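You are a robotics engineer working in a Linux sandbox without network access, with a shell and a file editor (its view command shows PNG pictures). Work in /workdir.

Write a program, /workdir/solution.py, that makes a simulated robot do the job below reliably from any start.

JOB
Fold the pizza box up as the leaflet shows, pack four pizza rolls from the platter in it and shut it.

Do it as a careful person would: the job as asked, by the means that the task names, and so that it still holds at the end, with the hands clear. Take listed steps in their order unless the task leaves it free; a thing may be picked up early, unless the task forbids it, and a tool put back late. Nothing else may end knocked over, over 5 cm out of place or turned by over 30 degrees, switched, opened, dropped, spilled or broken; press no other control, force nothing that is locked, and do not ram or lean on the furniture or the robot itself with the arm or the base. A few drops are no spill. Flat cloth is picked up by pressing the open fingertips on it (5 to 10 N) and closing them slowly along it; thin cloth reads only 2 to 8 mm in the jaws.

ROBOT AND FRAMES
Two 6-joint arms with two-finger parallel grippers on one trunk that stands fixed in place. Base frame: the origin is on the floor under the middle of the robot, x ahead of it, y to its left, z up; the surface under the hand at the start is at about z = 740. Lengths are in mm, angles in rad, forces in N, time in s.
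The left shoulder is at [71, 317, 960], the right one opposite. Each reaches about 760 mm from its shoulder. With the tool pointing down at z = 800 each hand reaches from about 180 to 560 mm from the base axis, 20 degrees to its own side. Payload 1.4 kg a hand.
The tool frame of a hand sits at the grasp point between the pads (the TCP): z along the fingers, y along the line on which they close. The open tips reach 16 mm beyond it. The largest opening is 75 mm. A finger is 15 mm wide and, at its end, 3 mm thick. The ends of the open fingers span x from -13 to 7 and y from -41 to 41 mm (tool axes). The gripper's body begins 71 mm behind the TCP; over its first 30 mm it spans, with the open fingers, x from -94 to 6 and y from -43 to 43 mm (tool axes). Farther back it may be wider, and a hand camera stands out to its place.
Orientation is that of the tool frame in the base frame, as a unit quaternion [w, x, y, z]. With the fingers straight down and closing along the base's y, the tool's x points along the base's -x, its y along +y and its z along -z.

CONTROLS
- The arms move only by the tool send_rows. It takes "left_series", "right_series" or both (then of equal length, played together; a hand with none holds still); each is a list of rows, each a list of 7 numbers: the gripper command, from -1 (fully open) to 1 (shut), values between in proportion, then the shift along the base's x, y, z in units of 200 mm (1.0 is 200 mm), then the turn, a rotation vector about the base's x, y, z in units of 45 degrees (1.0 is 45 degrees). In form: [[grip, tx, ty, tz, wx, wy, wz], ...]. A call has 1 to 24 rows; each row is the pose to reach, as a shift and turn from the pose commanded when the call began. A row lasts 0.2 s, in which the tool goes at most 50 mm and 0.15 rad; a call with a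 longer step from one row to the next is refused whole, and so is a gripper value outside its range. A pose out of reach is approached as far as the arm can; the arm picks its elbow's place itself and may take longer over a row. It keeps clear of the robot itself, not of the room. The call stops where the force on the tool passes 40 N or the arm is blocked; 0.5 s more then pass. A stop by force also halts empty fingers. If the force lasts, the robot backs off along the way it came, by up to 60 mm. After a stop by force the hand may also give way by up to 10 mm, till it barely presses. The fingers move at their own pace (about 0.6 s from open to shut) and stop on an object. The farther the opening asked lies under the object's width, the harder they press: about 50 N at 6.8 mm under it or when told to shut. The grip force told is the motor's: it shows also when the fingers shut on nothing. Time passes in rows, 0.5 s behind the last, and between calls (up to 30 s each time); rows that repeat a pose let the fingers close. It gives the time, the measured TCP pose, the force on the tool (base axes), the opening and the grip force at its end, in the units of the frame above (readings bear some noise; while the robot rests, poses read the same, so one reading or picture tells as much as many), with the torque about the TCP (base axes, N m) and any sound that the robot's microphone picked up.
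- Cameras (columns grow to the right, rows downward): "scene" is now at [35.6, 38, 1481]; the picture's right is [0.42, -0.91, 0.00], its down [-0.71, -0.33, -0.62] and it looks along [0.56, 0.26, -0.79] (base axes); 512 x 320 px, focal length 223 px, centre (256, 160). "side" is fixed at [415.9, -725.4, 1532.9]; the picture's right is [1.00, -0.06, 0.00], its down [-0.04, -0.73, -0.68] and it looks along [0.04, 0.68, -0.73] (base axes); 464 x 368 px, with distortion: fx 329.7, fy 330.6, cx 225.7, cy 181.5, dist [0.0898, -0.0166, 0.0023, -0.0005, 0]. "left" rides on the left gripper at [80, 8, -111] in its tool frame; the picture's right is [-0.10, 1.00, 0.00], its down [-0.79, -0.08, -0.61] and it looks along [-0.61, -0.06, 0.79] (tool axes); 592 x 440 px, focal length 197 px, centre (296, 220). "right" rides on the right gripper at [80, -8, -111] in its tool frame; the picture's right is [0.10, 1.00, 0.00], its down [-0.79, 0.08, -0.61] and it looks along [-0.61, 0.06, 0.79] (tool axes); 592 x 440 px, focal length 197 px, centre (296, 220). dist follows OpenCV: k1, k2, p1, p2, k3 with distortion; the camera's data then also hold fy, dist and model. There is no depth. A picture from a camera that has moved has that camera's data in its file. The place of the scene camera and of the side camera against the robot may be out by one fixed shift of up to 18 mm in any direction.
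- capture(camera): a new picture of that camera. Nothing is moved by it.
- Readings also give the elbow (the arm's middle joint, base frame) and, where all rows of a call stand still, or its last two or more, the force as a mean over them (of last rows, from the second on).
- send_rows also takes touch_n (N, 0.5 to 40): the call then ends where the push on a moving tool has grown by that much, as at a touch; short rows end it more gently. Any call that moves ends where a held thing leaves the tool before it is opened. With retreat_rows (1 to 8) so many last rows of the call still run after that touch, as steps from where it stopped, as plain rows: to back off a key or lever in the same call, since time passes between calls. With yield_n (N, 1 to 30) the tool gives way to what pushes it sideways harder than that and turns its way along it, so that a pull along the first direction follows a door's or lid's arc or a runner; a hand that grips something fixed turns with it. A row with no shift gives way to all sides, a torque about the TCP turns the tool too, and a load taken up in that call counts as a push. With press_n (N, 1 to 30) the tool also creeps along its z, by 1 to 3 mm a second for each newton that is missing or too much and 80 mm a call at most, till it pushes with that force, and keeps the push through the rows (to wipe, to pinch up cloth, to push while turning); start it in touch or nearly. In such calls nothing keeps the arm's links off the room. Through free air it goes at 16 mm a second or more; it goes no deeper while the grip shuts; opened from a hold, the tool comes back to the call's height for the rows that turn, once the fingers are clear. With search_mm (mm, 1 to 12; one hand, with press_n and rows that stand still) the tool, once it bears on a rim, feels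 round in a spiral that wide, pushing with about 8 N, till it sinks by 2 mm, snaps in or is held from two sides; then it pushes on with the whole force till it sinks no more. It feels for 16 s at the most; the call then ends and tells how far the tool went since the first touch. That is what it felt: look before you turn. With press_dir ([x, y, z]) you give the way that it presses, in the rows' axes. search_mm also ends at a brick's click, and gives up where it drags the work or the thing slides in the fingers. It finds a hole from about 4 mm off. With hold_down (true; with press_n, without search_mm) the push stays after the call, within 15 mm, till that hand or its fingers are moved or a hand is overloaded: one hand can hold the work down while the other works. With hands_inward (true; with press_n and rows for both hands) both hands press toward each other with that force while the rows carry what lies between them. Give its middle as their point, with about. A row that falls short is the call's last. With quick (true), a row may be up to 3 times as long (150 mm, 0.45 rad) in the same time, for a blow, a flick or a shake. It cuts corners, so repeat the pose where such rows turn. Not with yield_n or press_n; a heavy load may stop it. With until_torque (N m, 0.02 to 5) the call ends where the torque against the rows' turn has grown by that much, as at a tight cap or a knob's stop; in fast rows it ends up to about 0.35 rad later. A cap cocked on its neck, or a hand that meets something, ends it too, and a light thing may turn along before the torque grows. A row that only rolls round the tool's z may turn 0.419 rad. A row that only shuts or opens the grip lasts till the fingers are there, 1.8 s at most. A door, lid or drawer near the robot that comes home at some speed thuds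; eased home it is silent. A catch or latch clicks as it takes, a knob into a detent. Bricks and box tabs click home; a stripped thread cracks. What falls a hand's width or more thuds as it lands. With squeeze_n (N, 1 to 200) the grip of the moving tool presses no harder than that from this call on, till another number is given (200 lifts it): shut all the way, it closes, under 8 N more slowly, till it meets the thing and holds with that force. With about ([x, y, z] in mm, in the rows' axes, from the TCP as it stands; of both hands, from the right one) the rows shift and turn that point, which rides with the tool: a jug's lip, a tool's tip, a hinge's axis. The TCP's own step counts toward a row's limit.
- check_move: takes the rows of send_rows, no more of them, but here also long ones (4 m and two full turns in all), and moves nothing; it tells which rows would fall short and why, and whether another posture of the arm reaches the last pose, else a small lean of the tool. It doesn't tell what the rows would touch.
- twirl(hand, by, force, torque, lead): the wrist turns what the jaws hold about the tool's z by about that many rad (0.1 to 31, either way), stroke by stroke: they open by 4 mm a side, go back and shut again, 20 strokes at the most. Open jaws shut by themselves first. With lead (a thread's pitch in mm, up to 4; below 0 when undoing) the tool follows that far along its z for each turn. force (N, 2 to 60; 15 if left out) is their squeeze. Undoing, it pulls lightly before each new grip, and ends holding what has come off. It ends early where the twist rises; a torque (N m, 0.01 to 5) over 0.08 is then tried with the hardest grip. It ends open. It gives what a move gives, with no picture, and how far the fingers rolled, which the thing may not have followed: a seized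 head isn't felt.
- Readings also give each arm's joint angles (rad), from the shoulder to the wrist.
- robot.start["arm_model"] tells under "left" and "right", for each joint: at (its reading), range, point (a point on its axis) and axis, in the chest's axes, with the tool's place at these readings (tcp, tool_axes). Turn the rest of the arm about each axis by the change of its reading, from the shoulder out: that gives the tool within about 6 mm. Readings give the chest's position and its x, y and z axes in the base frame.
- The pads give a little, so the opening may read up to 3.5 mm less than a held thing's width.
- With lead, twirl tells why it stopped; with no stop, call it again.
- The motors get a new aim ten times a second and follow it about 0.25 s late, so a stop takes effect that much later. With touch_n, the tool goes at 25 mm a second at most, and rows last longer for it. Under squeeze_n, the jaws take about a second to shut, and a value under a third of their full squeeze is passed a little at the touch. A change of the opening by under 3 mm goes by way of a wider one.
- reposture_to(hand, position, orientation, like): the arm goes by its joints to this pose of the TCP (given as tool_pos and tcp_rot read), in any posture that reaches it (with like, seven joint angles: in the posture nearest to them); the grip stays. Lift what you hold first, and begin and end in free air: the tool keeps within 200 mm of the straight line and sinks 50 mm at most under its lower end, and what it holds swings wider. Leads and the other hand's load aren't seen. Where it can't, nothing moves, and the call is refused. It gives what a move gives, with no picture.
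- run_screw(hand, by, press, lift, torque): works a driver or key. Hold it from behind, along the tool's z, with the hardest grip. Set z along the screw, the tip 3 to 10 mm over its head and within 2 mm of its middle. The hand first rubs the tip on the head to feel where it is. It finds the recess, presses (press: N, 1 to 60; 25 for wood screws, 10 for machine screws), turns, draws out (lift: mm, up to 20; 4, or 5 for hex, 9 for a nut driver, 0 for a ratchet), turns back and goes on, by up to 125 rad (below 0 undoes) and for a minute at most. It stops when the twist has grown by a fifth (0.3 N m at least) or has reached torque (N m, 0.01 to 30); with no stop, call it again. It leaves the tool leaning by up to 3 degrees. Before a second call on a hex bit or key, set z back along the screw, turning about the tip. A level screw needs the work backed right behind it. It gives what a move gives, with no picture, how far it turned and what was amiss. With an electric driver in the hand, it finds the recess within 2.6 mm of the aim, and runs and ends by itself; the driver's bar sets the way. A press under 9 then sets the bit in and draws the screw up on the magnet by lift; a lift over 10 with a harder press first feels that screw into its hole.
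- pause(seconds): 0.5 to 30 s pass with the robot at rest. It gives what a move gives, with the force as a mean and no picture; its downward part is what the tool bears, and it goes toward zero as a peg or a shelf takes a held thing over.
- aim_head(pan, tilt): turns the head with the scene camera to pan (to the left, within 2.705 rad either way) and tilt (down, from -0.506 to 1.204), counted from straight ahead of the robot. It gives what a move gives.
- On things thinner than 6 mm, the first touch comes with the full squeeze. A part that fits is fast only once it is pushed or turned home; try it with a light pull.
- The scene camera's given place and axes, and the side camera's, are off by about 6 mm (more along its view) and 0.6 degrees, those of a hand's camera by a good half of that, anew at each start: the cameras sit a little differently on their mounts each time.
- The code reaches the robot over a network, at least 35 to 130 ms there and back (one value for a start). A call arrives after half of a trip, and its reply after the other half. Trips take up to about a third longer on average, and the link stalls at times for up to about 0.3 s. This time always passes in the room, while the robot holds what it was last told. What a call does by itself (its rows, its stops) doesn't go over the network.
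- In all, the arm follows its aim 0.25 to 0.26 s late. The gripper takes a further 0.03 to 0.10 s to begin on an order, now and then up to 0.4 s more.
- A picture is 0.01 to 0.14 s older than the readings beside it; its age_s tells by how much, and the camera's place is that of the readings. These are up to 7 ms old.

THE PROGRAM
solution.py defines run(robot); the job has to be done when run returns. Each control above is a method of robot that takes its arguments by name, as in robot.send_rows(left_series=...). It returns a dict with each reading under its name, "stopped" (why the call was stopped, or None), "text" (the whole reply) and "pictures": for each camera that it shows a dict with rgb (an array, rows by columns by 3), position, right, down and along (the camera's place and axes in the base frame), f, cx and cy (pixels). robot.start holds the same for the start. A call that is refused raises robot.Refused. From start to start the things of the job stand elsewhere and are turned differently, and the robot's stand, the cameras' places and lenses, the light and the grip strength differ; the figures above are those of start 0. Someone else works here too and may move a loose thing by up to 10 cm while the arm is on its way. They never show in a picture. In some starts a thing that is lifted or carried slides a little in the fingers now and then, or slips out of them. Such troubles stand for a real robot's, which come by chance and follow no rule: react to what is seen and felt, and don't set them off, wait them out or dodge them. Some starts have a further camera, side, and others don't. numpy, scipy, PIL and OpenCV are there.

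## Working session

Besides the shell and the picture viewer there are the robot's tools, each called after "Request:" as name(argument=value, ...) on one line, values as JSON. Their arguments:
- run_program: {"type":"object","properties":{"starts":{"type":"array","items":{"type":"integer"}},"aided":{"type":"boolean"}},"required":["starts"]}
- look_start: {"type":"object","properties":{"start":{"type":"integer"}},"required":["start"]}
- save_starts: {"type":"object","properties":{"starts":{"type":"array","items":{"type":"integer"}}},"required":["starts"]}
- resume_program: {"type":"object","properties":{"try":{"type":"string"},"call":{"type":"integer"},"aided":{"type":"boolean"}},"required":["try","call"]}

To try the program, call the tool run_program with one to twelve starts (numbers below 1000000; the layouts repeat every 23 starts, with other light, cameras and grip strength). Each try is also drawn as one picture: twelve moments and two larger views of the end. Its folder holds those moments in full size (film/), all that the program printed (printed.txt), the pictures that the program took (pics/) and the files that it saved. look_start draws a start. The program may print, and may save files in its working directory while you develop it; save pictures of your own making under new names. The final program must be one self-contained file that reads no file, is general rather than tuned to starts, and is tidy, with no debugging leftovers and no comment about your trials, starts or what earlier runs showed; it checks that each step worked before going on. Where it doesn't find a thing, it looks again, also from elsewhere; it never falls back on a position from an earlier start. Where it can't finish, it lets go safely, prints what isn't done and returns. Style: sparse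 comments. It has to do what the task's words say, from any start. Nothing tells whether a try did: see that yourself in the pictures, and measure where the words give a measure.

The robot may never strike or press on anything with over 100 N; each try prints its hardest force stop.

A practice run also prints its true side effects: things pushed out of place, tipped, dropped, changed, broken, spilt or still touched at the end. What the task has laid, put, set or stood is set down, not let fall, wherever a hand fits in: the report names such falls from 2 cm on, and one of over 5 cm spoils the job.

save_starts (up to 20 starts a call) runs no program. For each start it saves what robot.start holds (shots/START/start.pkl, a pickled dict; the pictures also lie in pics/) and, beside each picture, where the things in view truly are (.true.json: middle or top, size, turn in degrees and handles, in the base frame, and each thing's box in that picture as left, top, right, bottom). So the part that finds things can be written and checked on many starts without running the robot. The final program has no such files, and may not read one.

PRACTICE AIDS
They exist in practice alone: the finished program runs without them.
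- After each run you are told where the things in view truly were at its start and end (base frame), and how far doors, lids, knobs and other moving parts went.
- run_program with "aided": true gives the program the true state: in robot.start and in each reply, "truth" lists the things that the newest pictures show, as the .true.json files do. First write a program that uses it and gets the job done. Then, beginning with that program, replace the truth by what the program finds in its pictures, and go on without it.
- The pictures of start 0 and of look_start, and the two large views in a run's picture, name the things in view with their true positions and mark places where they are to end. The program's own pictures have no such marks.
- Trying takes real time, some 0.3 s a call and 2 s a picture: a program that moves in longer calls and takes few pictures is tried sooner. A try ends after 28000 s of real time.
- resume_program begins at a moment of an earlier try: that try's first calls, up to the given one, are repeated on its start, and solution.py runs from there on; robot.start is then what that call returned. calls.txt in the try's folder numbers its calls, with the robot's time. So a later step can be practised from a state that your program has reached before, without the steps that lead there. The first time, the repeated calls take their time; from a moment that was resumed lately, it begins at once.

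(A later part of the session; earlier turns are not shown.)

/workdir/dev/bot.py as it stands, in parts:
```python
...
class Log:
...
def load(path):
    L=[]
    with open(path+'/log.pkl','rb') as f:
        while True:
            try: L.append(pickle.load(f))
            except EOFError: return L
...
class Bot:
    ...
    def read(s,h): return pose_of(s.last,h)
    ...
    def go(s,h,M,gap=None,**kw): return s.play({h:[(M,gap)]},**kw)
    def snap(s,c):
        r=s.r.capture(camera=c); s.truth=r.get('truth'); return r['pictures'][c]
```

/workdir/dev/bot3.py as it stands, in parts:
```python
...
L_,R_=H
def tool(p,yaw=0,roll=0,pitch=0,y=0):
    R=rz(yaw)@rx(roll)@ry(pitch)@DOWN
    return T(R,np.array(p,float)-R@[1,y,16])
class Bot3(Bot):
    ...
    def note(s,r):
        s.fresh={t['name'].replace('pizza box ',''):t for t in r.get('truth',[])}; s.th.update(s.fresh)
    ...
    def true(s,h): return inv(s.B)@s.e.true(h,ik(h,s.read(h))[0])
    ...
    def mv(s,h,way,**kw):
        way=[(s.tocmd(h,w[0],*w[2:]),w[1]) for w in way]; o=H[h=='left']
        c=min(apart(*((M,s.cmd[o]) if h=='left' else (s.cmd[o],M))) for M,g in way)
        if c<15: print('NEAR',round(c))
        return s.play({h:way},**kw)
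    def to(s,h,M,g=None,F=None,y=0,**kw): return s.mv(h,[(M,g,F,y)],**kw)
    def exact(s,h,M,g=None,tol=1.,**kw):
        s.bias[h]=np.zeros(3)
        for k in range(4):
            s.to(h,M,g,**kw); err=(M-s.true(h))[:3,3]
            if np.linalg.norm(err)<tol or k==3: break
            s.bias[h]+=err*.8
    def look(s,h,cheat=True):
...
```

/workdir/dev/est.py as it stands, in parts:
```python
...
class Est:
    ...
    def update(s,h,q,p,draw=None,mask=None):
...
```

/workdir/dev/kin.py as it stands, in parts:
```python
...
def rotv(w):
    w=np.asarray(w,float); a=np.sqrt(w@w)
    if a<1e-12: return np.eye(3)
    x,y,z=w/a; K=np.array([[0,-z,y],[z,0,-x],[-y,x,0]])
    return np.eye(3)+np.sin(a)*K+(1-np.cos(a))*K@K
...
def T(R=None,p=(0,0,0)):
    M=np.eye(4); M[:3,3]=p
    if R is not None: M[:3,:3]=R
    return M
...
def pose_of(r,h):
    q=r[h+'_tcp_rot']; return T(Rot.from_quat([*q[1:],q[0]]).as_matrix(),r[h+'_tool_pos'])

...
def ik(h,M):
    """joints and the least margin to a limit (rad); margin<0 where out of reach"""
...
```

```bash
cd /workdir; cat > tmp/stops.py <<'E'
import sys,glob; sys.path.insert(0,'/workdir/dev')
from bot import *; from est import *
np.set_printoptions(precision=1,suppress=True,linewidth=200)
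for d in sorted(glob.glob('runs/01[3-9]*')):
    try: L=load(d)
    except Exception as e: continue
    cmd={h:pose_of(L[0][2],h) for h in H}
    for i,(n,kw,r) in enumerate(L):
        if n!='send_rows': continue
        for h in H:
            if h+'_series' in kw:
                a=np.array(kw[h+'_series'][-1]); c0=cmd[h]; cmd[h]=T(rotv(a[4:]*np.pi/4)@c0[:3,:3],c0[:3,3]+a[1:4]*200)
                M=pose_of(r,h); off=np.linalg.norm((cmd[h]-M)[:3,3])
                if r['stopped'] or off>60:
                    print(d[5:8],i,h,r['stopped'],'rows',len(kw[h+'_series']),'move',np.linalg.norm(a[1:4]*200).round(),'off',(cmd[h]-M)[:3,3],'dq',np.degrees(ik(h,cmd[h])[0]-ik(h,M)[0]),'F',r[h+'_force'])
                if r['stopped']: cmd[h]=M
E
python3 tmp/stops.py | cut -c1-230
```

```text
014 13 right None rows 8 move 67.0 off [-24.1   4.2 -57.5] dq [ 0.1  5.9  3.  -5.2 -3.9 -0.3] F [-5.4, -1.2, 21.1]
014 15 right None rows 6 move 54.0 off [-60.4  -7.4 -57.2] dq [-0.   6.   3.1  2.9 -5.3  1.4] F [0.0, 0.2, 22.3]
014 25 right None rows 8 move 67.0 off [-23.6   2.6 -57.3] dq [-0.1  6.2  2.5 -4.7 -3.6 -0.2] F [-2.1, -0.3, 20.3]
014 27 right None rows 6 move 54.0 off [-60.1  -9.3 -57.2] dq [-0.2  6.1  3.   3.1 -4.9  1.4] F [-0.9, 0.4, 22.3]
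014 38 right None rows 8 move 67.0 off [-22.9   2.5 -57.4] dq [-0.2  6.2  2.5 -4.8 -3.8 -0.3] F [2.8, 0.3, 21.6]
014 40 right None rows 6 move 54.0 off [-60.4  -8.5 -57.3] dq [ 0.   6.2  2.8  3.4 -4.7  1.5] F [-1.0, -0.8, 22.4]
014 50 right None rows 8 move 67.0 off [-23.3   2.5 -56.3] dq [-0.1  5.9  2.8 -4.8 -3.7 -0.4] F [-6.3, -1.1, 20.8]
014 52 right None rows 6 move 54.0 off [-59.2  -8.8 -56.3] dq [-0.   6.   3.2  2.7 -4.6  1.3] F [-1.3, 0.0, 20.6]
015 13 right None rows 8 move 67.0 off [-24.2   3.3 -57.5] dq [-0.   6.   2.9 -5.  -3.9 -0.2] F [1.8, 0.1, 20.0]
015 17 right None rows 1 move 8.0 off [-30.3   1.  -53.6] dq [ 0.1  5.8  3.  -3.6 -3.4  0.5] F [1.5, 0.5, 19.9]
015 27 right None rows 8 move 67.0 off [-23.1   2.3 -58.8] dq [-0.2  6.3  2.5 -5.  -3.8 -0.3] F [2.1, 2.2, 22.3]
015 28 right None rows 1 move 7.0 off [-16.8   2.7 -57.8] dq [-0.2  6.1  2.6 -6.2 -3.1 -0.2] F [0.8, 1.1, 21.7]
015 29 right None rows 5 move 54.0 off [-59.8  -9.3 -58.7] dq [-0.2  6.2  3.5  2.1 -5.   1.5] F [0.1, 0.4, 22.7]
015 40 right None rows 8 move 68.0 off [-22.4   2.1 -56.3] dq [-0.2  6.   2.4 -4.6 -3.8 -0.5] F [2.8, 0.5, 21.3]
016 13 right None rows 9 move 79.0 off [-28.8   5.2 -67.9] dq [ 0.2  7.4  2.9 -5.7 -4.5 -0.3] F [4.8, 0.8, 24.2]
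016 14 right None rows 5 move 47.0 off [-70.8  -2.4 -65.9] dq [ 0.3  8.1  4.1  1.6 -6.2  1.1] F [9.8, 0.2, 23.6]
016 15 right None rows 1 move 4.0 off [-67.   -3.3 -65.8] dq [ 0.4  7.5  4.7  0.3 -5.4  1.3] F [6.3, 0.1, 23.2]
016 16 right None rows 1 move 10.0 off [-75.3  -5.4 -64.8] dq [ 0.5  7.5  4.9  1.8 -5.6  1.6] F [9.3, 0.0, 24.4]
016 17 right None rows 1 move 10.0 off [-83.4  -7.8 -64.6] dq [ 0.4  7.7  4.7  3.7 -6.2  1.9] F [8.4, -0.1, 24.1]
016 18 right None rows 1 move 14.0 off [-94.4 -11.  -64.8] dq [ 0.4  7.6  5.4  5.1 -6.5  2.3] F [7.9, 0.7, 25.2]
016 19 right None rows 1 move 16.0 off [-107.2  -15.8  -65.8] dq [ 0.4  7.8  5.3  8.  -7.1  2.7] F [5.5, -0.1, 25.9]
016 30 right None rows 9 move 79.0 off [-28.2   1.3 -67.6] dq [-0.4  7.2  3.2 -5.8 -4.5 -0.6] F [0.9, 0.2, 25.8]
016 31 right None rows 5 move 47.0 off [-69.9  -5.2 -66. ] dq [-0.   8.1  4.1  1.5 -5.9  1.1] F [9.3, 1.1, 24.7]
016 32 right None rows 5 move 63.0 off [-118.5  -22.6  -67.1] dq [ 0.2  7.9  5.3 10.7 -7.   3.2] F [6.6, 1.0, 25.7]
016 43 right None rows 9 move 79.0 off [-28.9   4.1 -67.1] dq [-0.1  7.3  3.  -5.6 -4.6 -0.3] F [3.0, 0.6, 24.1]
016 44 right None rows 5 move 47.0 off [-69.5  -3.3 -65.2] dq [ 0.1  7.7  4.6  0.9 -6.3  0.9] F [4.1, 0.2, 23.9]
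016 45 right None rows 1 move 4.0 off [-66.2  -4.3 -64.8] dq [ 0.2  7.6  4.3  0.7 -5.5  1.2] F [7.6, 0.0, 24.7]
016 46 right None rows 1 move 11.0 off [-74.5  -6.4 -64.2] dq [ 0.3  7.6  4.7  1.9 -5.5  1.7] F [7.7, 1.6, 24.4]
016 47 right None rows 1 move 10.0 off [-82.5  -8.6 -63.9] dq [ 0.3  7.7  4.6  3.6 -5.9  1.9] F [6.9, 1.3, 25.4]
016 48 right None rows 1 move 14.0 off [-93.5 -12.2 -64.3] dq [ 0.2  7.8  4.8  5.7 -6.6  2.2] F [5.9, 0.0, 25.5]
016 49 right None rows 1 move 16.0 off [-106.6  -16.5  -65.7] dq [ 0.3  7.9  5.1  8.2 -7.   2.6] F [7.2, 1.0, 26.2]
016 50 right None rows 1 move 16.0 off [-117.7  -21.3  -66.1] dq [ 0.4  7.6  5.6 10.  -7.1  3.1] F [6.5, 0.3, 25.2]
016 51 right stopped in row 1 (right hand): the arm was blocked (hand on something outside); the commanded pose is now the measured one rows 1 move 15.0 off [-142.2  -27.5  -80.4] dq [ 0.2  8.5  5.8 15.  -9.4  3.6] F [0.9, 1.2, 1.
017 12 right None rows 5 move 81.0 off [-30.8   3.9 -69.1] dq [ 0.1  7.5  2.8 -5.1 -4.5 -0.3] F [3.6, -0.1, 24.7]
017 13 right None rows 4 move 33.0 off [-57.    0.4 -67.1] dq [ 0.3  7.3  4.4 -1.4 -5.6  0.6] F [3.1, -0.4, 22.9]
017 14 right None rows 2 move 17.0 off [-69.4  -3.8 -64.3] dq [ 0.3  7.1  4.6  1.2 -5.9  1.3] F [5.9, 0.5, 24.6]
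017 15 right None rows 2 move 33.0 off [-95.  -11.5 -65.5] dq [ 0.5  7.2  5.   6.1 -6.7  2.4] F [3.9, 0.1, 24.6]
017 16 right stopped in row 2 (right hand): the arm was blocked (hand on something outside); the commanded pose is now the measured one rows 2 move 30.0 off [-125.2  -20.8  -74.6] dq [ 0.3  7.4  5.1 13.3 -9.2  3.3] F [-2.7, -2.2, 
017 27 right None rows 5 move 84.0 off [-22.    2.9 -66.8] dq [-0.   6.9  3.1 -6.5 -3.5 -0.9] F [-7.1, -0.9, 24.4]
017 28 right None rows 4 move 33.0 off [-54.1  -2.2 -63.8] dq [ 0.1  6.9  4.3 -1.  -5.   0.4] F [3.1, 1.1, 24.1]
017 29 right None rows 2 move 20.0 off [-66.4  -6.9 -60.3] dq [ 0.4  6.5  4.9  1.  -4.2  1.4] F [3.9, 0.8, 24.0]
017 30 right None rows 2 move 38.0 off [-98.4 -15.2 -60.9] dq [ 0.6  6.6  5.4  7.2 -5.2  2.6] F [5.5, 1.7, 25.3]
017 31 right stopped in row 2 (right hand): the arm was blocked (hand on something outside); the commanded pose is now the measured one rows 2 move 30.0 off [-132.   -24.1  -73.1] dq [ 0.7  6.9  6.1 13.6 -7.3  4. ] F [-2.9, -1.5, 
017 43 right None rows 5 move 83.0 off [-19.8   5.5 -63.4] dq [ 0.1  6.5  3.  -6.6 -3.7 -1.1] F [-5.6, -1.3, 24.3]
017 44 right None rows 4 move 33.0 off [-54.2   0.8 -60.2] dq [ 0.4  6.1  4.8 -1.1 -5.3 -0.1] F [5.6, 1.0, 23.9]
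017 45 right None rows 2 move 21.0 off [-67.   -3.8 -56.7] dq [ 0.6  6.1  4.6  1.8 -4.7  1.3] F [7.4, 0.6, 22.8]
017 46 right None rows 2 move 38.0 off [-99.5 -12.6 -57.2] dq [ 0.9  5.9  5.6  7.7 -5.9  2.4] F [7.0, -0.7, 24.4]
017 47 right stopped in row 2 (right hand): the arm was blocked (hand on something outside); the commanded pose is now the measured one rows 2 move 30.0 off [-136.7  -22.2  -72.8] dq [ 1.2  6.5  6.3 14.9 -7.7  4. ] F [0.9, 1.0, -0
017 59 right None rows 5 move 82.0 off [-16.    7.  -62.7] dq [ 0.   6.1  3.4 -7.9 -4.  -0.6] F [-7.2, -2.4, 25.3]
017 60 right None rows 4 move 33.0 off [-49.3   2.2 -59.1] dq [ 0.3  6.   4.7 -2.1 -5.5  0.2] F [-0.2, -0.8, 24.5]
017 61 right None rows 2 move 18.0 off [-56.9  -2.5 -54.1] dq [ 0.2  5.7  4.6 -0.2 -5.3  1.2] F [1.1, -1.5, 23.9]
018 12 right None rows 5 move 75.0 off [-45.6 -14.2 -48.7] dq [-0.1  6.   3.2 -0.3 -4.5  0.8] F [-0.1, -0.7, 20.5]
018 16 right None rows 2 move 16.0 off [ 16.1   0.7 -58.2] dq [ -1.    5.6   2.  -11.4  -0.5  -2.4] F [-7.7, -0.1, 20.1]
018 44 right None rows 1 move 27.0 off [-35.   -0.6 -74. ] dq [  6.4  42.6 -18.2 -58.8   6.1 -34. ] F [-0.4, -1.0, 5.4]
018 45 right None rows 1 move 27.0 off [-47.1   1.2 -72.1] dq [  9.6  48.4 -23.2 -67.9  10.7 -40.1] F [0.4, 0.7, 1.3]
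018 46 right None rows 9 move 36.0 off [-47.4   2.5 -71.9] dq [ 13.   22.1  20.4 -61.3  19.7  -5.3] F [-0.8, 1.5, -2.6]
018 47 right None rows 5 move 29.0 off [-46.1   2.8 -73.4] dq [  9.6  -5.7  41.8 -57.5  13.7   2. ] F [-8.4, -3.6, 1.3]
018 48 right None rows 1 move 0.0 off [-45.7   2.1 -73.5] dq [  9.5  -5.6  41.8 -57.5  13.7   2.1] F [1.5, 0.4, 0.8]
018 50 right None rows 10 move 63.0 off [-49.1   4.4 -94.7] dq [  9.3  58.3 -34.3 -78.1   6.3 -51.9] F [-7.6, -0.3, 9.0]
018 51 right None rows 1 move 23.0 off [-52.    8.9 -98.2] dq [ 10.5  63.6 -44.6 -79.8   7.5 -56. ] F [-0.7, -0.1, -0.4]
018 52 right None rows 10 move 54.0 off [-52.    6.2 -97.6] dq [ 13.1   2.1  46.4 -76.7  20.1   2.7] F [-7.2, -3.8, 1.4]
018 54 right None rows 10 move 58.0 off [ -55.7    4.2 -102.9] dq [ 10.2  71.5 -56.6 -86.3   6.5 -67. ] F [0.4, 0.1, 0.7]
018 55 right None rows 1 move 8.0 off [ -64.7    0.4 -125.6] dq [  8.9  80.4 -70.5 -86.1  -1.8 -74.9] F [-0.3, -0.5, 6.2]
018 57 right None rows 1 move 27.0 off [ -81.4   -2.4 -146.2] dq [ 10.9  89.5 -83.1 -84.4  -3.7 -78.9] F [0.3, 0.3, 4.9]
018 58 right None rows 1 move 27.0 off [ -92.2   -3.3 -149.3] dq [  13.   100.7 -103.1  -81.3   -2.5  -83.9] F [0.2, -1.0, 0.0]
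018 59 right None rows 10 move 57.0 off [ -91.7   -6.3 -146.8] dq [  22.3   27.2   54.9 -124.5   33.1   -4.4] F [-6.8, -2.2, 0.9]
018 60 right None rows 5 move 14.0 off [ -93.2   -6.9 -145.3] dq [  18.    -0.3   81.9 -127.1   26.3    2.1] F [-3.4, -1.6, 0.0]
018 61 right None rows 1 move 0.0 off [ -92.8   -6.6 -145.1] dq [  18.1   -0.6   82.2 -127.6   26.4    2.3] F [1.8, 0.7, -0.2]
018 63 right None rows 12 move 73.0 off [ -95.1   -3.4 -171.6] dq [  10.2  111.1 -122.7  -73.3  -13.5  -86. ] F [-7.5, 1.4, 6.7]
018 64 right None rows 1 move 22.0 off [ -99.9   -7.1 -172.4] dq [  10.6  110.5 -122.4  -74.5  -11.1  -85.5] F [-1.0, 0.5, 1.1]
018 65 right None rows 14 move 63.0 off [ -99.8   -5.4 -169.5] dq [  21.5   14.2   78.6 -145.7   31.3    1.7] F [-7.7, -3.4, 0.5]
018 67 right None rows 15 move 67.0 off [-101.7   -6.1 -173.3] dq [   8.8  112.1 -123.   -81.5  -16.   -90.2] F [-0.2, 0.5, 0.7]
018 68 right None rows 1 move 2.0 off [-110.6   -4.8 -195.6] dq [   5.9  112.8 -122.5  -81.9  -27.   -90.1] F [0.0, -0.6, 5.6]
018 70 right None rows 1 move 26.0 off [-127.1   -2.5 -215.9] dq [   7.8  114.3 -122.5  -84.   -29.4  -91.3] F [0.0, 0.4, 5.8]
018 71 right None rows 1 move 26.0 off [-135.5    2.5 -215.3] dq [   9.7  114.1 -123.2  -88.3  -28.7  -94. ] F [-1.0, -1.1, -0.6]
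018 72 right None rows 14 move 71.0 off [-137.1   -0.8 -217.2] dq [  35.2   40.2   68.6 -176.    50.5   -1.5] F [-8.8, -4.3, 1.0]
019 14 right None rows 5 move 76.0 off [-45.7 -14.2 -48.1] dq [-0.   5.8  3.3 -0.3 -4.4  0.4] F [2.8, 1.3, 20.7]
019 18 right None rows 2 move 17.0 off [ 17.8   0.9 -57.7] dq [ -0.9   5.3   2.2 -11.8  -0.2  -2.6] F [-4.8, 1.1, 19.7]
```

```bash
cd /workdir; cat >> dev/bot3.py <<'E'
import glob
KEEP=('e','cmd','gap','bias','eyed','th','tb','k','fresh')
def mark(b,name):
    pickle.dump({**{k:getattr(b,k) for k in KEEP},'n':b.r.n},open(f'ck_{name}.pkl','wb')); print('MARK',name,b.r.n)
def begin(robot,ck=None):
    robot=Log(robot)
    if ck is None: return Bot3(robot)
    d=pickle.load(open(glob.glob(f'/workdir/runs/{ck[0]}*/ck_{ck[1]}.pkl')[0],'rb'))
    b=Bot3.__new__(Bot3); b.r=robot; b.last=robot.start; robot.n=d.pop('n'); b.__dict__.update(d)
    b.out=sys.stdout=open('out.txt','w',buffering=1); return b
def hand(F,x,y,z,rho,g,flip=0,pitch=0):
    R=rx(rho)@rz(180*flip)@ry(pitch)@DOWN
    return F@T(R,np.array([x,y,z],float)-R@[1,(g/2 if flip else -g/2),16])
E
cat > dev/exp.py <<'E'
from bot3 import *
def run(robot):
    b=begin(robot); robot=b.r
    b.go('right',T(DOWN,[350,-400,950])); robot.aim_head(pan=-0.25,tilt=1.05); b.snap('scene')
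    b.to(R_,tool([-90,20,80],-30,-10),75); b.look(R_)
    b.to(R_,tool([-120,-40,70],-10,-15),75); b.look(R_)
    R=R_; X=30; F=T(rz(180),[0,-91.6,0]); name='left side'; FL=1
    f=lambda d,z,ro,g,gc=None,N=0,y=1,S=0:(hand(F,X,-d,z,ro,g,FL),g if gc is None else gc,F[:3,:3]@[0,-S,-N],-y*g/2*(-1 if FL else 1))
    def st(tag):
        b.note(b.last); M=inv(F)@b.true(R); g=b.last['right_finger_gap']; k=-1 if FL else 1; i,o=ap(M,[[1,-k*g/2,16],[1,k*g/2,16]]); a=b.th[name]['now']
        print(f"{tag} t{b.last['t']} in{i} out{o[1:]} ro{np.degrees(np.arctan2(M[1,2],-M[2,2])):.0f} g{g}/{b.last['right_finger_force']} F{np.array(b.last['right_force'])} off{np.linalg.norm((b.cmd[R]-b.read(R))[:3,3]):.0f} a{a}",b.th['pizza box']['centre'],b.th['pizza box']['tilt'])
    N=22; d=14; w=48.4; g0=70
    b.to(R,*f(d,30,-2.5,g0)); b.look(R)
    b.exact(R,*f(d,10,-2.5,g0)[:2]); mark(b,'pre')
    b.mv(R,[f(d,3,-2.5,g0),f(d,3,-2.5,g0,N=N,y=.3)],step=20); st(f'z')
    b.to(R,*f(d,3,-2.5,w+d,w+d-6,N=N,y=.5,S=4),step=10,squeeze_n=14); st(f'g')
    for ro in (5,12,18,26,34,42,50):
        g=b.last['right_finger_gap']
        b.to(R,*f(d,3,ro,g,40,N,S=4 if ro<15 else 0 if ro<30 else -2),turn=.05); st(f'ro{ro}')
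    b.to(R,*f(d,3,ro,g,75,5),squeeze_n=200); st('open')
    b.mv(R,[f(20,30,40,75),f(20,50,0,75)]); st('open'); b.look(R); mark(b,'one')
    for k in range(3):
        a0=rad(b.th[name]['now']); d=min(40,66-w*np.cos(a0)); g0=75
        b.exact(R,*f(d,12,0,g0)[:2]); b.mv(R,[f(d,3,0,g0),f(d,3,0,g0,N=N,y=1)],step=20); st(f'z')
        gt=d+w*np.cos(a0)
        b.to(R,*f(d,3,2,gt,gt-6,N=N),step=10,squeeze_n=12); st(f'g')
        for ro in (10,20,30,40,50):
            g=b.last['right_finger_gap']
            b.to(R,*f(d,3,ro,g,10,N,S=0 if ro<30 else -2),turn=.06); st(f'ro{ro}')
        g=b.last['right_finger_gap']; b.to(R,*f(d,3,ro,g,10,N,S=-2)); st('stay'); b.snap(R)
        b.to(R,*f(d,3,ro,g,75,5),squeeze_n=200); st('open')
        b.mv(R,[f(d,30,30,75),f(d,60,0,75)]); st('open'); b.look(R); mark(b,f'k{k}')
E
```

```text
(no output)
```

Request:
run_program(starts=[12], aided=true)

```text
start 12: the program ran to its end; ended at 86 s after 73 calls; force stops 0; side effects: none; picture: runs/020_start12/film.png
truly, at the start (base frame, mm): pizza box middle [390.0, -195.0, 741.0], turned -178.0 degrees; pizza roll middle [379.0, 193.0, 754.0], turned -41.0 degrees; pizza box inside top [390.0, -197.0, 743.0], turned -178.0 degrees; pizza roll middle [506.0, 207.0, 754.0], turned -161.0 degrees; pizza roll middle [441.0, 264.0, 754.0], turned 119.0 degrees; pizza roll middle [444.0, 136.0, 754.0], turned 39.0 degrees; pizza box right front ear middle [270.0, -76.0, 741.0], turned to -0.0 degrees (shut 90.0, open 0.0); pizza box wall top middle [385.0, -47.0, 741.0], turned to -0.0 degrees (shut 90.0, open 0.0); pizza box front wall middle [386.0, -74.0, 741.0], turned to -0.0 degrees (shut 90.0, open 0.0); pizza box inner wall middle [384.0, -20.0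, 741.0], turned to 0.0 degrees (shut 90.0, open 0.0); pizza box right side middle [274.0, -199.0, 741.0], turned to 0.0 degrees (shut 90.0, open 0.0); platter middle [443.0, 200.0, 745.0], turned -41.0 degrees; pizza box left front ear middle [501.0, -69.0, 741.0], turned to -0.0 degrees (shut 90.0, open 0.0); pizza box right back ear middle [278.0, -319.0, 741.0], turned to 0.0 degrees (shut 90.0, open 0.0); pizza box left side middle [505.0, -192.0, 741.0], turned to 0.0 degrees (shut 90.0, open 0.0); pizza box back wall middle [394.0, -316.0, 741.0], turned to -0.0 degrees (shut 90.0, open 0.0)
truly, at the end (base frame, mm): pizza box middle [388.0, -192.0, 741.0], turned -178.0 degrees; pizza roll middle [379.0, 193.0, 754.0], turned -41.0 degrees; pizza box inside top [388.0, -194.0, 743.0], turned -178.0 degrees; pizza roll middle [506.0, 207.0, 754.0], turned -161.0 degrees; pizza roll middle [441.0, 264.0, 754.0], turned 119.0 degrees; pizza roll middle [444.0, 136.0, 754.0], turned 39.0 degrees; pizza box left side middle [502.0, -188.0, 751.0], turned to 23.1 degrees (shut 90.0, open 0.0); pizza box left back ear middle [506.0, -308.0, 751.0], turned to 0.1 degrees (shut 90.0, open 0.0); pizza box left front ear middle [497.0, -65.0, 751.0], turned to 0.0 degrees (shut 90.0, open 0.0); pizza box back wall middle [393.0, -313.0, 741.0], turned to -0.0 degrees (shut 90.0, open 0.0); pizza box front wall middle [384.0, -71.0, 742.0], turned to 0.1 degrees (shut 90.0, open 0.0); pizza box left lid wing middle [503.0, -427.0, 742.0], turned to 0.1 degrees (shut 90.0, open 0.0); pizza box wall top middle [383.0, -44.0, 742.0], turned to -0.0 degrees (shut 90.0, open 0.0); pizza box inner wall middle [382.0, -17.0, 742.0], turned to -0.0 degrees (shut 90.0, open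 0.0); pizza box right side middle [273.0, -196.0, 742.0], turned to 0.2 degrees (shut 90.0, open 0.0); pizza box lid middle [397.0, -428.0, 741.0], turned to -0.0 degrees (shut 90.0, open 0.0)
truly, parts that move: pizza box right front ear turns from 90 (shut) to 0 (open) degrees: -0 at the start, -0 to -0 on the way, -0 at the end; pizza box wall top turns from 90 (shut) to 0 (open) degrees: -0 at the start, -0 to -0 on the way, -0 at the end; pizza box front wall turns from 90 (shut) to 0 (open) degrees: -0 at the start, -0 to 0.3 on the way, 0.1 at the end; pizza box inner wall turns from 90 (shut) to 0 (open) degrees: 0 at the start, 0 to 0 on the way, -0 at the end; pizza box right side turns from 90 (shut) to 0 (open) degrees: 0 at the start, 0 to 0.2 on the way, 0.2 at the end; pizza box left front ear turns from 90 (shut) to 0 (open) degrees: -0 at the start, -0 to -0 on the way, 0 at the end; pizza box right back ear turns from 90 (shut) to 0 (open) degrees: 0 at the start, 0 to 0.2 on the way, 0.2 at the end; pizza box left side turns from 90 (shut) to 0 (open) degrees: 0 at the start, 0 to 51 on the way, 23.1 at the end
```

```bash
cd /workdir; cat $(ls -d runs/* | tail -1)/out.txt
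```

```text
look 1 right (299, 0.97, 3.2) [ 2.7 -7.3  4.1]
look 2 right (250, 0.89, 2.1) [-1.5  1.3 -0.8]
look 3 right (222, 0.97, 5.7) [-1.7 -2.1 -0.3]
MARK pre 13
z t14.7 in[ 29.2 -15.3   1.2] out[54.7 -1.7] ro-2 g70.0/0.1 F[ 4.3 -0.1 22.5] off69 a0.1 [390.0, -195.0, 741.0] 0
g t16.1 in[ 30.2 -18.    0.7] out[44.1 -2.7] ro-3 g62.2/13.6 F[ 3.1 -0.9 22.6] off83 a0.4 [390.0, -195.0, 741.0] 0
ro5 t17.1 in[ 30.8 -18.8   0.7] out[42.9  5.1] ro4 g61.9/12.2 F[ 7.5 -0.6 21.2] off88 a10.3 [390.0, -195.0, 741.0] 0
ro12 t18.1 in[ 31.9 -20.7   0.8] out[39.2 12.5] ro11 g61.0/8.7 F[ 5.7 -0.6 23.3] off102 a20.0 [390.0, -195.0, 741.0] 0
ro18 t19.8 in[ 30.8 -15.1   1.8] out[26.6 14.2] ro17 g43.5/0.1 F[-4.  -1.3 22.8] off83 a4.7 [391.0, -195.0, 741.0] 0
ro26 t20.8 in[ 32.6 -19.    0.4] out[17.1 17.1] ro25 g39.8/0.1 F[-0.6 -0.7 23. ] off106 a4.7 [392.0, -195.0, 741.0] 0
ro34 t22.0 in[ 32.2 -17.7   1. ] out[15.1 22.8] ro34 g39.4/0.1 F[-2.5 -0.8 21.1] off109 a4.7 [392.0, -195.0, 741.0] 0
ro42 t23.0 in[ 33.1 -19.3  -0.3] out[10.2 25.6] ro41 g39.3/0.0 F[-2.7 -0.7 22.2] off121 a4.7 [392.0, -195.0, 741.0] 0
ro50 t24.1 in[ 33.8 -19.4  -0.8] out[ 5.9 28.9] ro49 g39.0/0.0 F[-1.6 -0.3 22.8] off131 a4.7 [392.0, -195.0, 741.0] 0
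open t25.3 in[ 31.7 -14.1   3.9] out[29.3 64.1] ro54 g74.2/0.1 F[-4.8 -0.6  8.8] off54 a4.7 [392.0, -195.0, 741.0] 0
open t27.5 in[ 28.3 -21.9  48.3] out[53.1 48.6] ro0 g75.0/0.1 F[-7.9 -2.2  1. ] off2 a4.7 [391.0, -195.0, 741.0] 0
look 4 right (221, 0.98, 1.2) [0.9 1.2 0.1]
MARK one 25
z t32.6 in[ 29.9 -17.5   1.6] out[57.5  1.9] ro0 g75.0/0.0 F[-2.6  0.6 22.6] off62 a4.7 [391.0, -195.0, 741.0] 0
g t33.7 in[ 29.9 -17.    2.1] out[47.5  4.5] ro2 g64.6/8.7 F[ 2.7  0.6 21. ] off63 a4.7 [392.0, -195.0, 741.0] 0
ro10 t35.0 in[ 30.4 -17.2   1.9] out[33.3 10.2] ro9 g51.1/0.1 F[ 1.3 -0.4 22.4] off69 a5.6 [393.0, -194.0, 741.0] 0
ro20 t37.3 in[ 31.4 -14.2   1.9] out[-4.4  4.9] ro17 g10.3/0.0 F[-3.   0.2 21. ] off81 a5.6 [396.0, -194.0, 741.0] 0
ro30 t38.3 in[ 32.4 -18.5  -0.2] out[-10.    4.6] ro30 g9.8/0.1 F[-3.2 -0.5 24.5] off107 a5.6 [396.0, -194.0, 741.0] 0
ro40 t39.4 in[ 32.6 -19.2  -1. ] out[-11.9   5. ] ro39 g9.4/0.1 F[ 0.  -0.4 21.4] off124 a5.6 [396.0, -194.0, 741.0] 0
   > 41.1 ['stopped in row 3 (right hand): the arm was blocked (hand on something outside); the commanded pose is now the measured one']
ro50 t41.1 in[33.7 -9.9 10.5] out[-3.5 19. ] ro53 g10.7/0.0 F[0.3 0.7 1.1] off0 a5.6 [397.0, -194.0, 741.0] 0
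stay t42.7 in[ 35.4 -22.   -5. ] out[-16.1   1.7] ro48 g9.0/0.0 F[-9.6 -2.5 32.8] off130 a5.6 [397.0, -194.0, 741.0] 0
open t44.0 in[ 33.2 -18.5   1.4] out[23.2 61.9] ro55 g73.5/0.1 F[-6.3 -1.5 15.8] off64 a5.6 [397.0, -194.0, 741.0] 0
open t46.2 in[ 31.9 -27.9  49.4] out[46.4 45.2] ro-3 g74.5/0.1 F[-8.8 -2.2  1.6] off14 a5.6 [396.0, -194.0, 741.0] 0
look 5 right (231, 1.0, 1.5) [-0.4 -0.8  0. ]
MARK k0 41
z t51.6 in[ 28.  -16.8   2.3] out[57.1 -1.8] ro-3 g74.0/0.1 F[-3.1  0.2 21.3] off50 a4.1 [402.0, -192.0, 741.0] 0
g t53.1 in[ 28.3 -17.2   1.4] out[53.1  0.2] ro-1 g70.3/12.6 F[ 1.6  1.6 21.5] off51 a4.3 [402.0, -192.0, 741.0] 0
ro10 t54.1 in[ 27.8 -18.3   1.8] out[51.2  8.9] ro6 g69.8/9.5 F[ 2.4  1.4 22.9] off59 a15.1 [402.0, -192.0, 741.0] 0
ro20 t55.7 in[ 29.1 -21.6   0.8] out[44.1 18.4] ro15 g68.0/9.6 F[ 0.6  0.1 23.4] off76 a29.2 [402.0, -192.0, 741.0] 0
ro30 t57.0 in[ 30.6 -16.6   1. ] out[37.3 26.7] ro26 g59.7/4.9 F[ 0.8  0.  20.2] off84 a40.8 [400.0, -192.0, 741.0] 0
ro40 t59.2 in[ 29.4 -10.6   1.2] out[ 2.7 10.2] ro34 g16.1/0.1 F[-1.6 -1.4 20. ] off94 a16.4 [401.0, -191.0, 741.0] 0
   > 61.2 ['stopped in row 2 (right hand): the arm was blocked (hand on something outside); the commanded pose is now the measured one']
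ro50 t61.2 in[31.3 -3.5 10. ] out[ 3.4 18.1] ro50 g10.7/0.1 F[-1.2  0.2  0.4] off0 a16.4 [402.0, -191.0, 741.0] 0
   > 63.2 ['stopped in row 4 (right hand): the arm was blocked (hand on something outside); the commanded pose is now the measured one']
stay t63.2 in[33.8 -6.4  9.1] out[ 0.6 17.2] ro49 g10.7/0.0 F[-1.3 -0.5  2. ] off0 a16.4 [402.0, -191.0, 741.0] 0
open t64.1 in[ 30.8 -12.3   2.8] out[31.9 62.4] ro54 g74.2/0.0 F[ 1.8 -0.2  9.7] off56 a16.4 [402.0, -191.0, 741.0] 0
open t66.3 in[ 30.6 -19.   60.4] out[55.7 56.4] ro-3 g74.8/0.0 F[-6.6 -1.1 -0.4] off15 a16.4 [399.0, -191.0, 741.0] 0
look 6 right (219, 0.96, 0.6) [ 0.7  0.5 -0.2]
MARK k1 57
z t71.7 in[ 27.4 -18.9   1.8] out[55.2 -2. ] ro-3 g74.2/0.0 F[-0.1  0.9 21.5] off49 a16.4 [399.0, -191.0, 741.0] 0
g t72.9 in[ 27.  -17.2   1.3] out[45.6 -0.1] ro-1 g62.8/14.2 F[-3.8 -1.3 21.4] off49 a16.4 [400.0, -191.0, 741.0] 0
ro10 t73.8 in[ 27.6 -18.3   2. ] out[42.9  9.3] ro7 g61.6/8.1 F[ 2.8  0.3 21.5] off60 a28.3 [400.0, -191.0, 741.0] 0
ro20 t75.3 in[ 29.4 -20.3   0.4] out[35.6 16.3] ro16 g58.2/7.9 F[ 1.4  0.6 22.2] off78 a41.5 [400.0, -191.0, 741.0] 0
ro30 t76.5 in[ 29.4 -15.1   0.9] out[29.9 23.3] ro27 g50.2/5.1 F[ 1.7 -0.5 19.8] off88 a51.0 [398.0, -191.0, 741.0] 0
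   > 78.0 ['stopped in row 2 (right hand): the arm was blocked; the commanded pose is now the measured one']
ro40 t78.0 in[30.8  2.2 10.7] out[33.2 37. ] ro40 g40.6/0.0 F[ 1.   0.2 -0.3] off0 a23.1 [397.0, -192.0, 741.0] 0
   > 80.3 ['stopped in row 6 (right hand): the arm was blocked (hand on something outside); the commanded pose is now the measured one']
ro50 t80.3 in[32.2 -6.1 10.5] out[ 2.2 19.6] ro48 g12.3/0.0 F[ 0.9  0.1 -1. ] off0 a23.1 [392.0, -192.0, 741.0] 0
stay t82.4 in[ 33.5 -20.3  -3.2] out[-13.7   3.5] ro45 g9.4/0.0 F[-4.9 -2.6 24.1] off122 a23.1 [392.0, -192.0, 741.0] 0
open t83.7 in[ 29.3 -16.4   2.8] out[28.6 61.9] ro53 g74.2/0.0 F[ 3.8 -0.6  6.9] off53 a23.1 [392.0, -192.0, 741.0] 0
open t85.9 in[ 27.7 -22.5  63.3] out[52.4 59.1] ro-3 g75.0/0.0 F[-6.8 -1.7  0.1] off16 a23.1 [388.0, -192.0, 741.0] 0
look 7 right (209, 0.92, 0.2) [-0.5 -0.1  0.1]
MARK k2 73
```

```bash
cd /workdir; sed -i "s#runs/01\[3-9\]\*#runs/020*#; s/off>60/off>100/" tmp/stops.py; python3 tmp/stops.py | cut -c1-280; cat > dev/exp.py <<'E'
from bot3 import *
def run(robot):
    b=begin(robot,('020','pre')); robot=b.r
    R=R_; X=30; F=T(rz(180),[0,-91.6,0]); name='left side'; FL=1
    f=lambda d,z,ro,g,gc=None,N=0,y=1,S=0:(hand(F,X,-d,z,ro,g,FL),g if gc is None else gc,F[:3,:3]@[0,-S,-N],-y*g/2*(-1 if FL else 1))
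    def st(tag):
        b.note(b.last); M=inv(F)@b.true(R); g=b.last['right_finger_gap']; k=-1 if FL else 1; i,o=ap(M,[[1,-k*g/2,16],[1,k*g/2,16]]); a=b.th[name]['now']
        print(f"{tag} t{b.last['t']} in{i} out{o[1:]} ro{np.degrees(np.arctan2(M[1,2],-M[2,2])):.0f} g{g}/{b.last['right_finger_force']} F{np.array(b.last['right_force'])} off{np.linalg.norm((b.cmd[R]-b.read(R))[:3,3]):.0f} a{a}",b.th['pizza box']['centre'],b.th['pizza box']['tilt'])
    N=22; d=12; w=48.4; g0=68
    b.mv(R,[f(d,3,-2.5,g0),f(d,3,-2.5,g0,N=N,y=.3)],step=20); st(f'z')
    b.to(R,*f(d,3,-2.5,w+d,w+d-6,N=N,y=.5,S=3),step=10,squeeze_n=14); st(f'g')
    for k,ro in enumerate((4,9,14,19,24,29,34,39)):
        g=b.last['right_finger_gap']
        b.to(R,*f(d,3,ro,g,40-4*k,N,S=3 if ro<15 else 1 if ro<30 else 0),turn=.05,squeeze_n=15+k%2); st(f'ro{ro}')
        if b.last['right_finger_force']<1: break
E
```

```text
020 17 right None rows 2 move 22.0 off [-82.7  -3.7 -60.5] dq [ 0.2  7.   3.9  5.3 -6.3  1.8] F [5.7, -0.6, 23.3]
020 19 right None rows 2 move 35.0 off [-85.3  -6.7 -62. ] dq [ 0.2  6.3  3.5  7.5 -6.8  2.4] F [-0.6, -0.7, 23.0]
020 20 right None rows 3 move 5.0 off [-86.2  -8.7 -66.8] dq [-0.   6.1  3.   9.5 -7.4  2.7] F [-2.5, -0.8, 21.1]
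020 21 right None rows 2 move 17.0 off [-94.6 -12.9 -74.8] dq [-0.1  6.1  2.8 13.1 -8.   2.9] F [-2.7, -0.7, 22.2]
020 22 right None rows 2 move 13.0 off [-98.5 -16.5 -84.6] dq [-0.1  6.   2.4 16.8 -8.2  3.3] F [-1.6, -0.3, 22.8]
020 34 right None rows 2 move 37.0 off [-88.1  -9.2 -59.9] dq [ 0.1  5.7  3.2  9.5 -6.9  2.3] F [-3.2, -0.5, 24.5]
020 35 right None rows 2 move 21.0 off [-100.5  -15.5  -70.3] dq [ 0.   5.7  3.1 13.9 -7.5  2.6] F [0.0, -0.4, 21.4]
020 36 right stopped in row 3 (right hand): the arm was blocked (hand on something outside); the commanded pose is now the measured one rows 3 move 17.0 off [-114.1  -20.2  -94.8] dq [-0.   5.9  2.9 20.8 -9.2  3.6] F [0.3, 0.7, 1.1]
020 37 right None rows 5 move 149.0 off [-101.5  -18.1  -79. ] dq [-0.1  5.2  2.8 17.1 -8.2  4. ] F [-9.6, -2.5, 32.8]
020 52 right stopped in row 2 (right hand): the arm was blocked (hand on something outside); the commanded pose is now the measured one rows 2 move 43.0 off [-111.5  -21.3  -84.3] dq [-0.1  4.5  4.4 17.9 -8.   3.7] F [-1.2, 0.2, 0.4]
020 53 right stopped in row 4 (right hand): the arm was blocked (hand on something outside); the commanded pose is now the measured one rows 4 move 144.0 off [-111.1  -19.1  -85.3] dq [ 0.1  5.   4.2 17.6 -8.2  4. ] F [-1.3, -0.5, 2.0]
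020 67 right stopped in row 2 (right hand): the arm was blocked; the commanded pose is now the measured one rows 2 move 28.0 off [-104.6  -12.9  -70.9] dq [ 0.7  3.6  5.1 13.9 -6.6  3.4] F [1.0, 0.2, -0.3]
020 68 right stopped in row 6 (right hand): the arm was blocked (hand on something outside); the commanded pose is now the measured one rows 6 move 149.0 off [-99.8 -17.7 -75.7] dq [ 0.6  4.1  3.6 16.6 -5.9  3.3] F [0.9, 0.1, -1.0]
020 69 right None rows 4 move 143.0 off [-97.6 -17.5 -71.2] dq [ 0.4  4.5  3.8 14.3 -6.7  3.9] F [-4.9, -2.6, 24.1]
```

Request:
resume_program(try="020_start12", call=13, aided=true)

```text
start 12: the program ran to its end; ended at 21 s after 6 calls; force stops 0; side effects: pizza box is still touched; picture: runs/021_start12/film.png
truly, at the start (base frame, mm): pizza box middle [390.0, -195.0, 741.0], turned -178.0 degrees; pizza roll middle [379.0, 193.0, 754.0], turned -41.0 degrees; pizza box inside top [390.0, -197.0, 743.0], turned -178.0 degrees; pizza roll middle [506.0, 207.0, 754.0], turned -161.0 degrees; pizza roll middle [441.0, 264.0, 754.0], turned 119.0 degrees; pizza roll middle [444.0, 136.0, 754.0], turned 39.0 degrees; pizza box right front ear middle [270.0, -76.0, 741.0], turned to -0.0 degrees (shut 90.0, open 0.0); pizza box wall top middle [385.0, -47.0, 741.0], turned to -0.0 degrees (shut 90.0, open 0.0); pizza box front wall middle [386.0, -74.0, 741.0], turned to -0.0 degrees (shut 90.0, open 0.0); pizza box inner wall middle [384.0, -20.0, 741.0], turned to 0.0 degrees (shut 90.0, open 0.0); pizza box right side middle [274.0, -199.0, 741.0], turned to 0.0 degrees (shut 90.0, open 0.0); platter middle [443.0, 200.0, 745.0], turned -41.0 degrees; pizza box left front ear middle [501.0, -69.0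, 741.0], turned to -0.0 degrees (shut 90.0, open 0.0); pizza box right back ear middle [278.0, -319.0, 741.0], turned to 0.0 degrees (shut 90.0, open 0.0); pizza box left side middle [505.0, -192.0, 741.0], turned to 0.0 degrees (shut 90.0, open 0.0); pizza box back wall middle [394.0, -316.0, 741.0], turned to -0.0 degrees (shut 90.0, open 0.0)
truly, at the end (base frame, mm): pizza box middle [392.0, -195.0, 741.0], turned -178.0 degrees; pizza roll middle [379.0, 193.0, 754.0], turned -41.0 degrees; pizza box inside top [392.0, -197.0, 743.0], turned -178.0 degrees; pizza roll middle [506.0, 207.0, 754.0], turned -161.0 degrees; pizza roll middle [441.0, 264.0, 754.0], turned 119.0 degrees; pizza roll middle [444.0, 136.0, 754.0], turned 39.0 degrees; pizza box left side middle [507.0, -191.0, 744.0], turned to 6.2 degrees (shut 90.0, open 0.0); pizza box left back ear middle [510.0, -312.0, 744.0], turned to 0.1 degrees (shut 90.0, open 0.0); pizza box back wall middle [395.0, -316.0, 741.0], turned to 0.2 degrees (shut 90.0, open 0.0); pizza box left front ear middle [503.0, -69.0, 744.0], turned to -0.0 degrees (shut 90.0, open 0.0); pizza box front wall middle [388.0, -74.0, 742.0], turned to -0.0 degrees (shut 90.0, open 0.0); pizza box wall top middle [387.0, -47.0, 742.0], turned to -0.0 degrees (shut 90.0, open 0.0); pizza box left lid wing middle [505.0, -431.0, 742.0], turned to 0.0 degrees (shut 90.0, open 0.0); pizza box right side middle [276.0, -198.0, 742.0], turned to 0.0 degrees (shut 90.0, open 0.0); pizza box inner wall middle [386.0, -20.0, 742.0], turned to -0.0 degrees (shut 90.0, open 0.0); pizza box lid middle [399.0, -431.0, 742.0], turned to -0.1 degrees (shut 90.0, open 0.0)
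truly, parts that move: pizza box right front ear turns from 90 (shut) to 0 (open) degrees: -0 at the start, -0 to -0 on the way, -0 at the end; pizza box wall top turns from 90 (shut) to 0 (open) degrees: -0 at the start, -0 to -0 on the way, -0 at the end; pizza box front wall turns from 90 (shut) to 0 (open) degrees: -0 at the start, -0 to -0 on the way, -0 at the end; pizza box inner wall turns from 90 (shut) to 0 (open) degrees: 0 at the start, 0 to 0 on the way, -0 at the end; pizza box right side turns from 90 (shut) to 0 (open) degrees: 0 at the start, 0 to 0 on the way, 0 at the end; pizza box left front ear turns from 90 (shut) to 0 (open) degrees: -0 at the start, -0 to -0 on the way, -0 at the end; pizza box right back ear turns from 90 (shut) to 0 (open) degrees: 0 at the start, 0 to 0 on the way, 0 at the end; pizza box left side turns from 90 (shut) to 0 (open) degrees: 0 at the start, 0 to 22.4 on the way, 6.2 at the end
```

```bash
cd /workdir; cat $(ls -d runs/* | tail -1)/out.txt;  cat $(ls -d runs/* | tail -1)/calls.txt | head -5
```

```text
z t14.7 in[ 29.1 -13.6   1.1] out[54.1 -1.9] ro-2 g67.8/0.1 F[ 3.9  0.5 23.6] off69 a0.1 [391.0, -195.0, 741.0] 0
g t15.9 in[ 30.  -16.2   0.3] out[45.6 -2.9] ro-3 g61.9/13.8 F[ 4.4 -1.1 22.4] off78 a0.7 [391.0, -195.0, 741.0] 0
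ro4 t16.9 in[ 30.6 -16.6   0.6] out[44.9  3.9] ro3 g61.6/12.4 F[ 5.2  1.  22.3] off81 a8.6 [391.0, -195.0, 741.0] 0
ro9 t18.2 in[ 31.  -17.8   0.5] out[42.8  9. ] ro8 g61.2/12.7 F[ 4.6  0.4 21.5] off90 a15.5 [391.0, -195.0, 741.0] 0
ro14 t19.2 in[ 31.4 -19.2   0.7] out[39.9 14.2] ro13 g60.6/9.8 F[ 5.1 -0.2 23. ] off100 a22.4 [391.0, -195.0, 741.0] 0
ro19 t20.5 in[ 31.4 -12.5   1.7] out[32.3 16.4] ro18 g47.2/0.1 F[-1.8 -0.7 22.8] off96 a6.2 [392.0, -195.0, 741.0] 0
1 2.4 s send_rows
2 3.7 s aim_head
3 3.8 s capture
4 6.3 s send_rows
5 6.4 s capture
```

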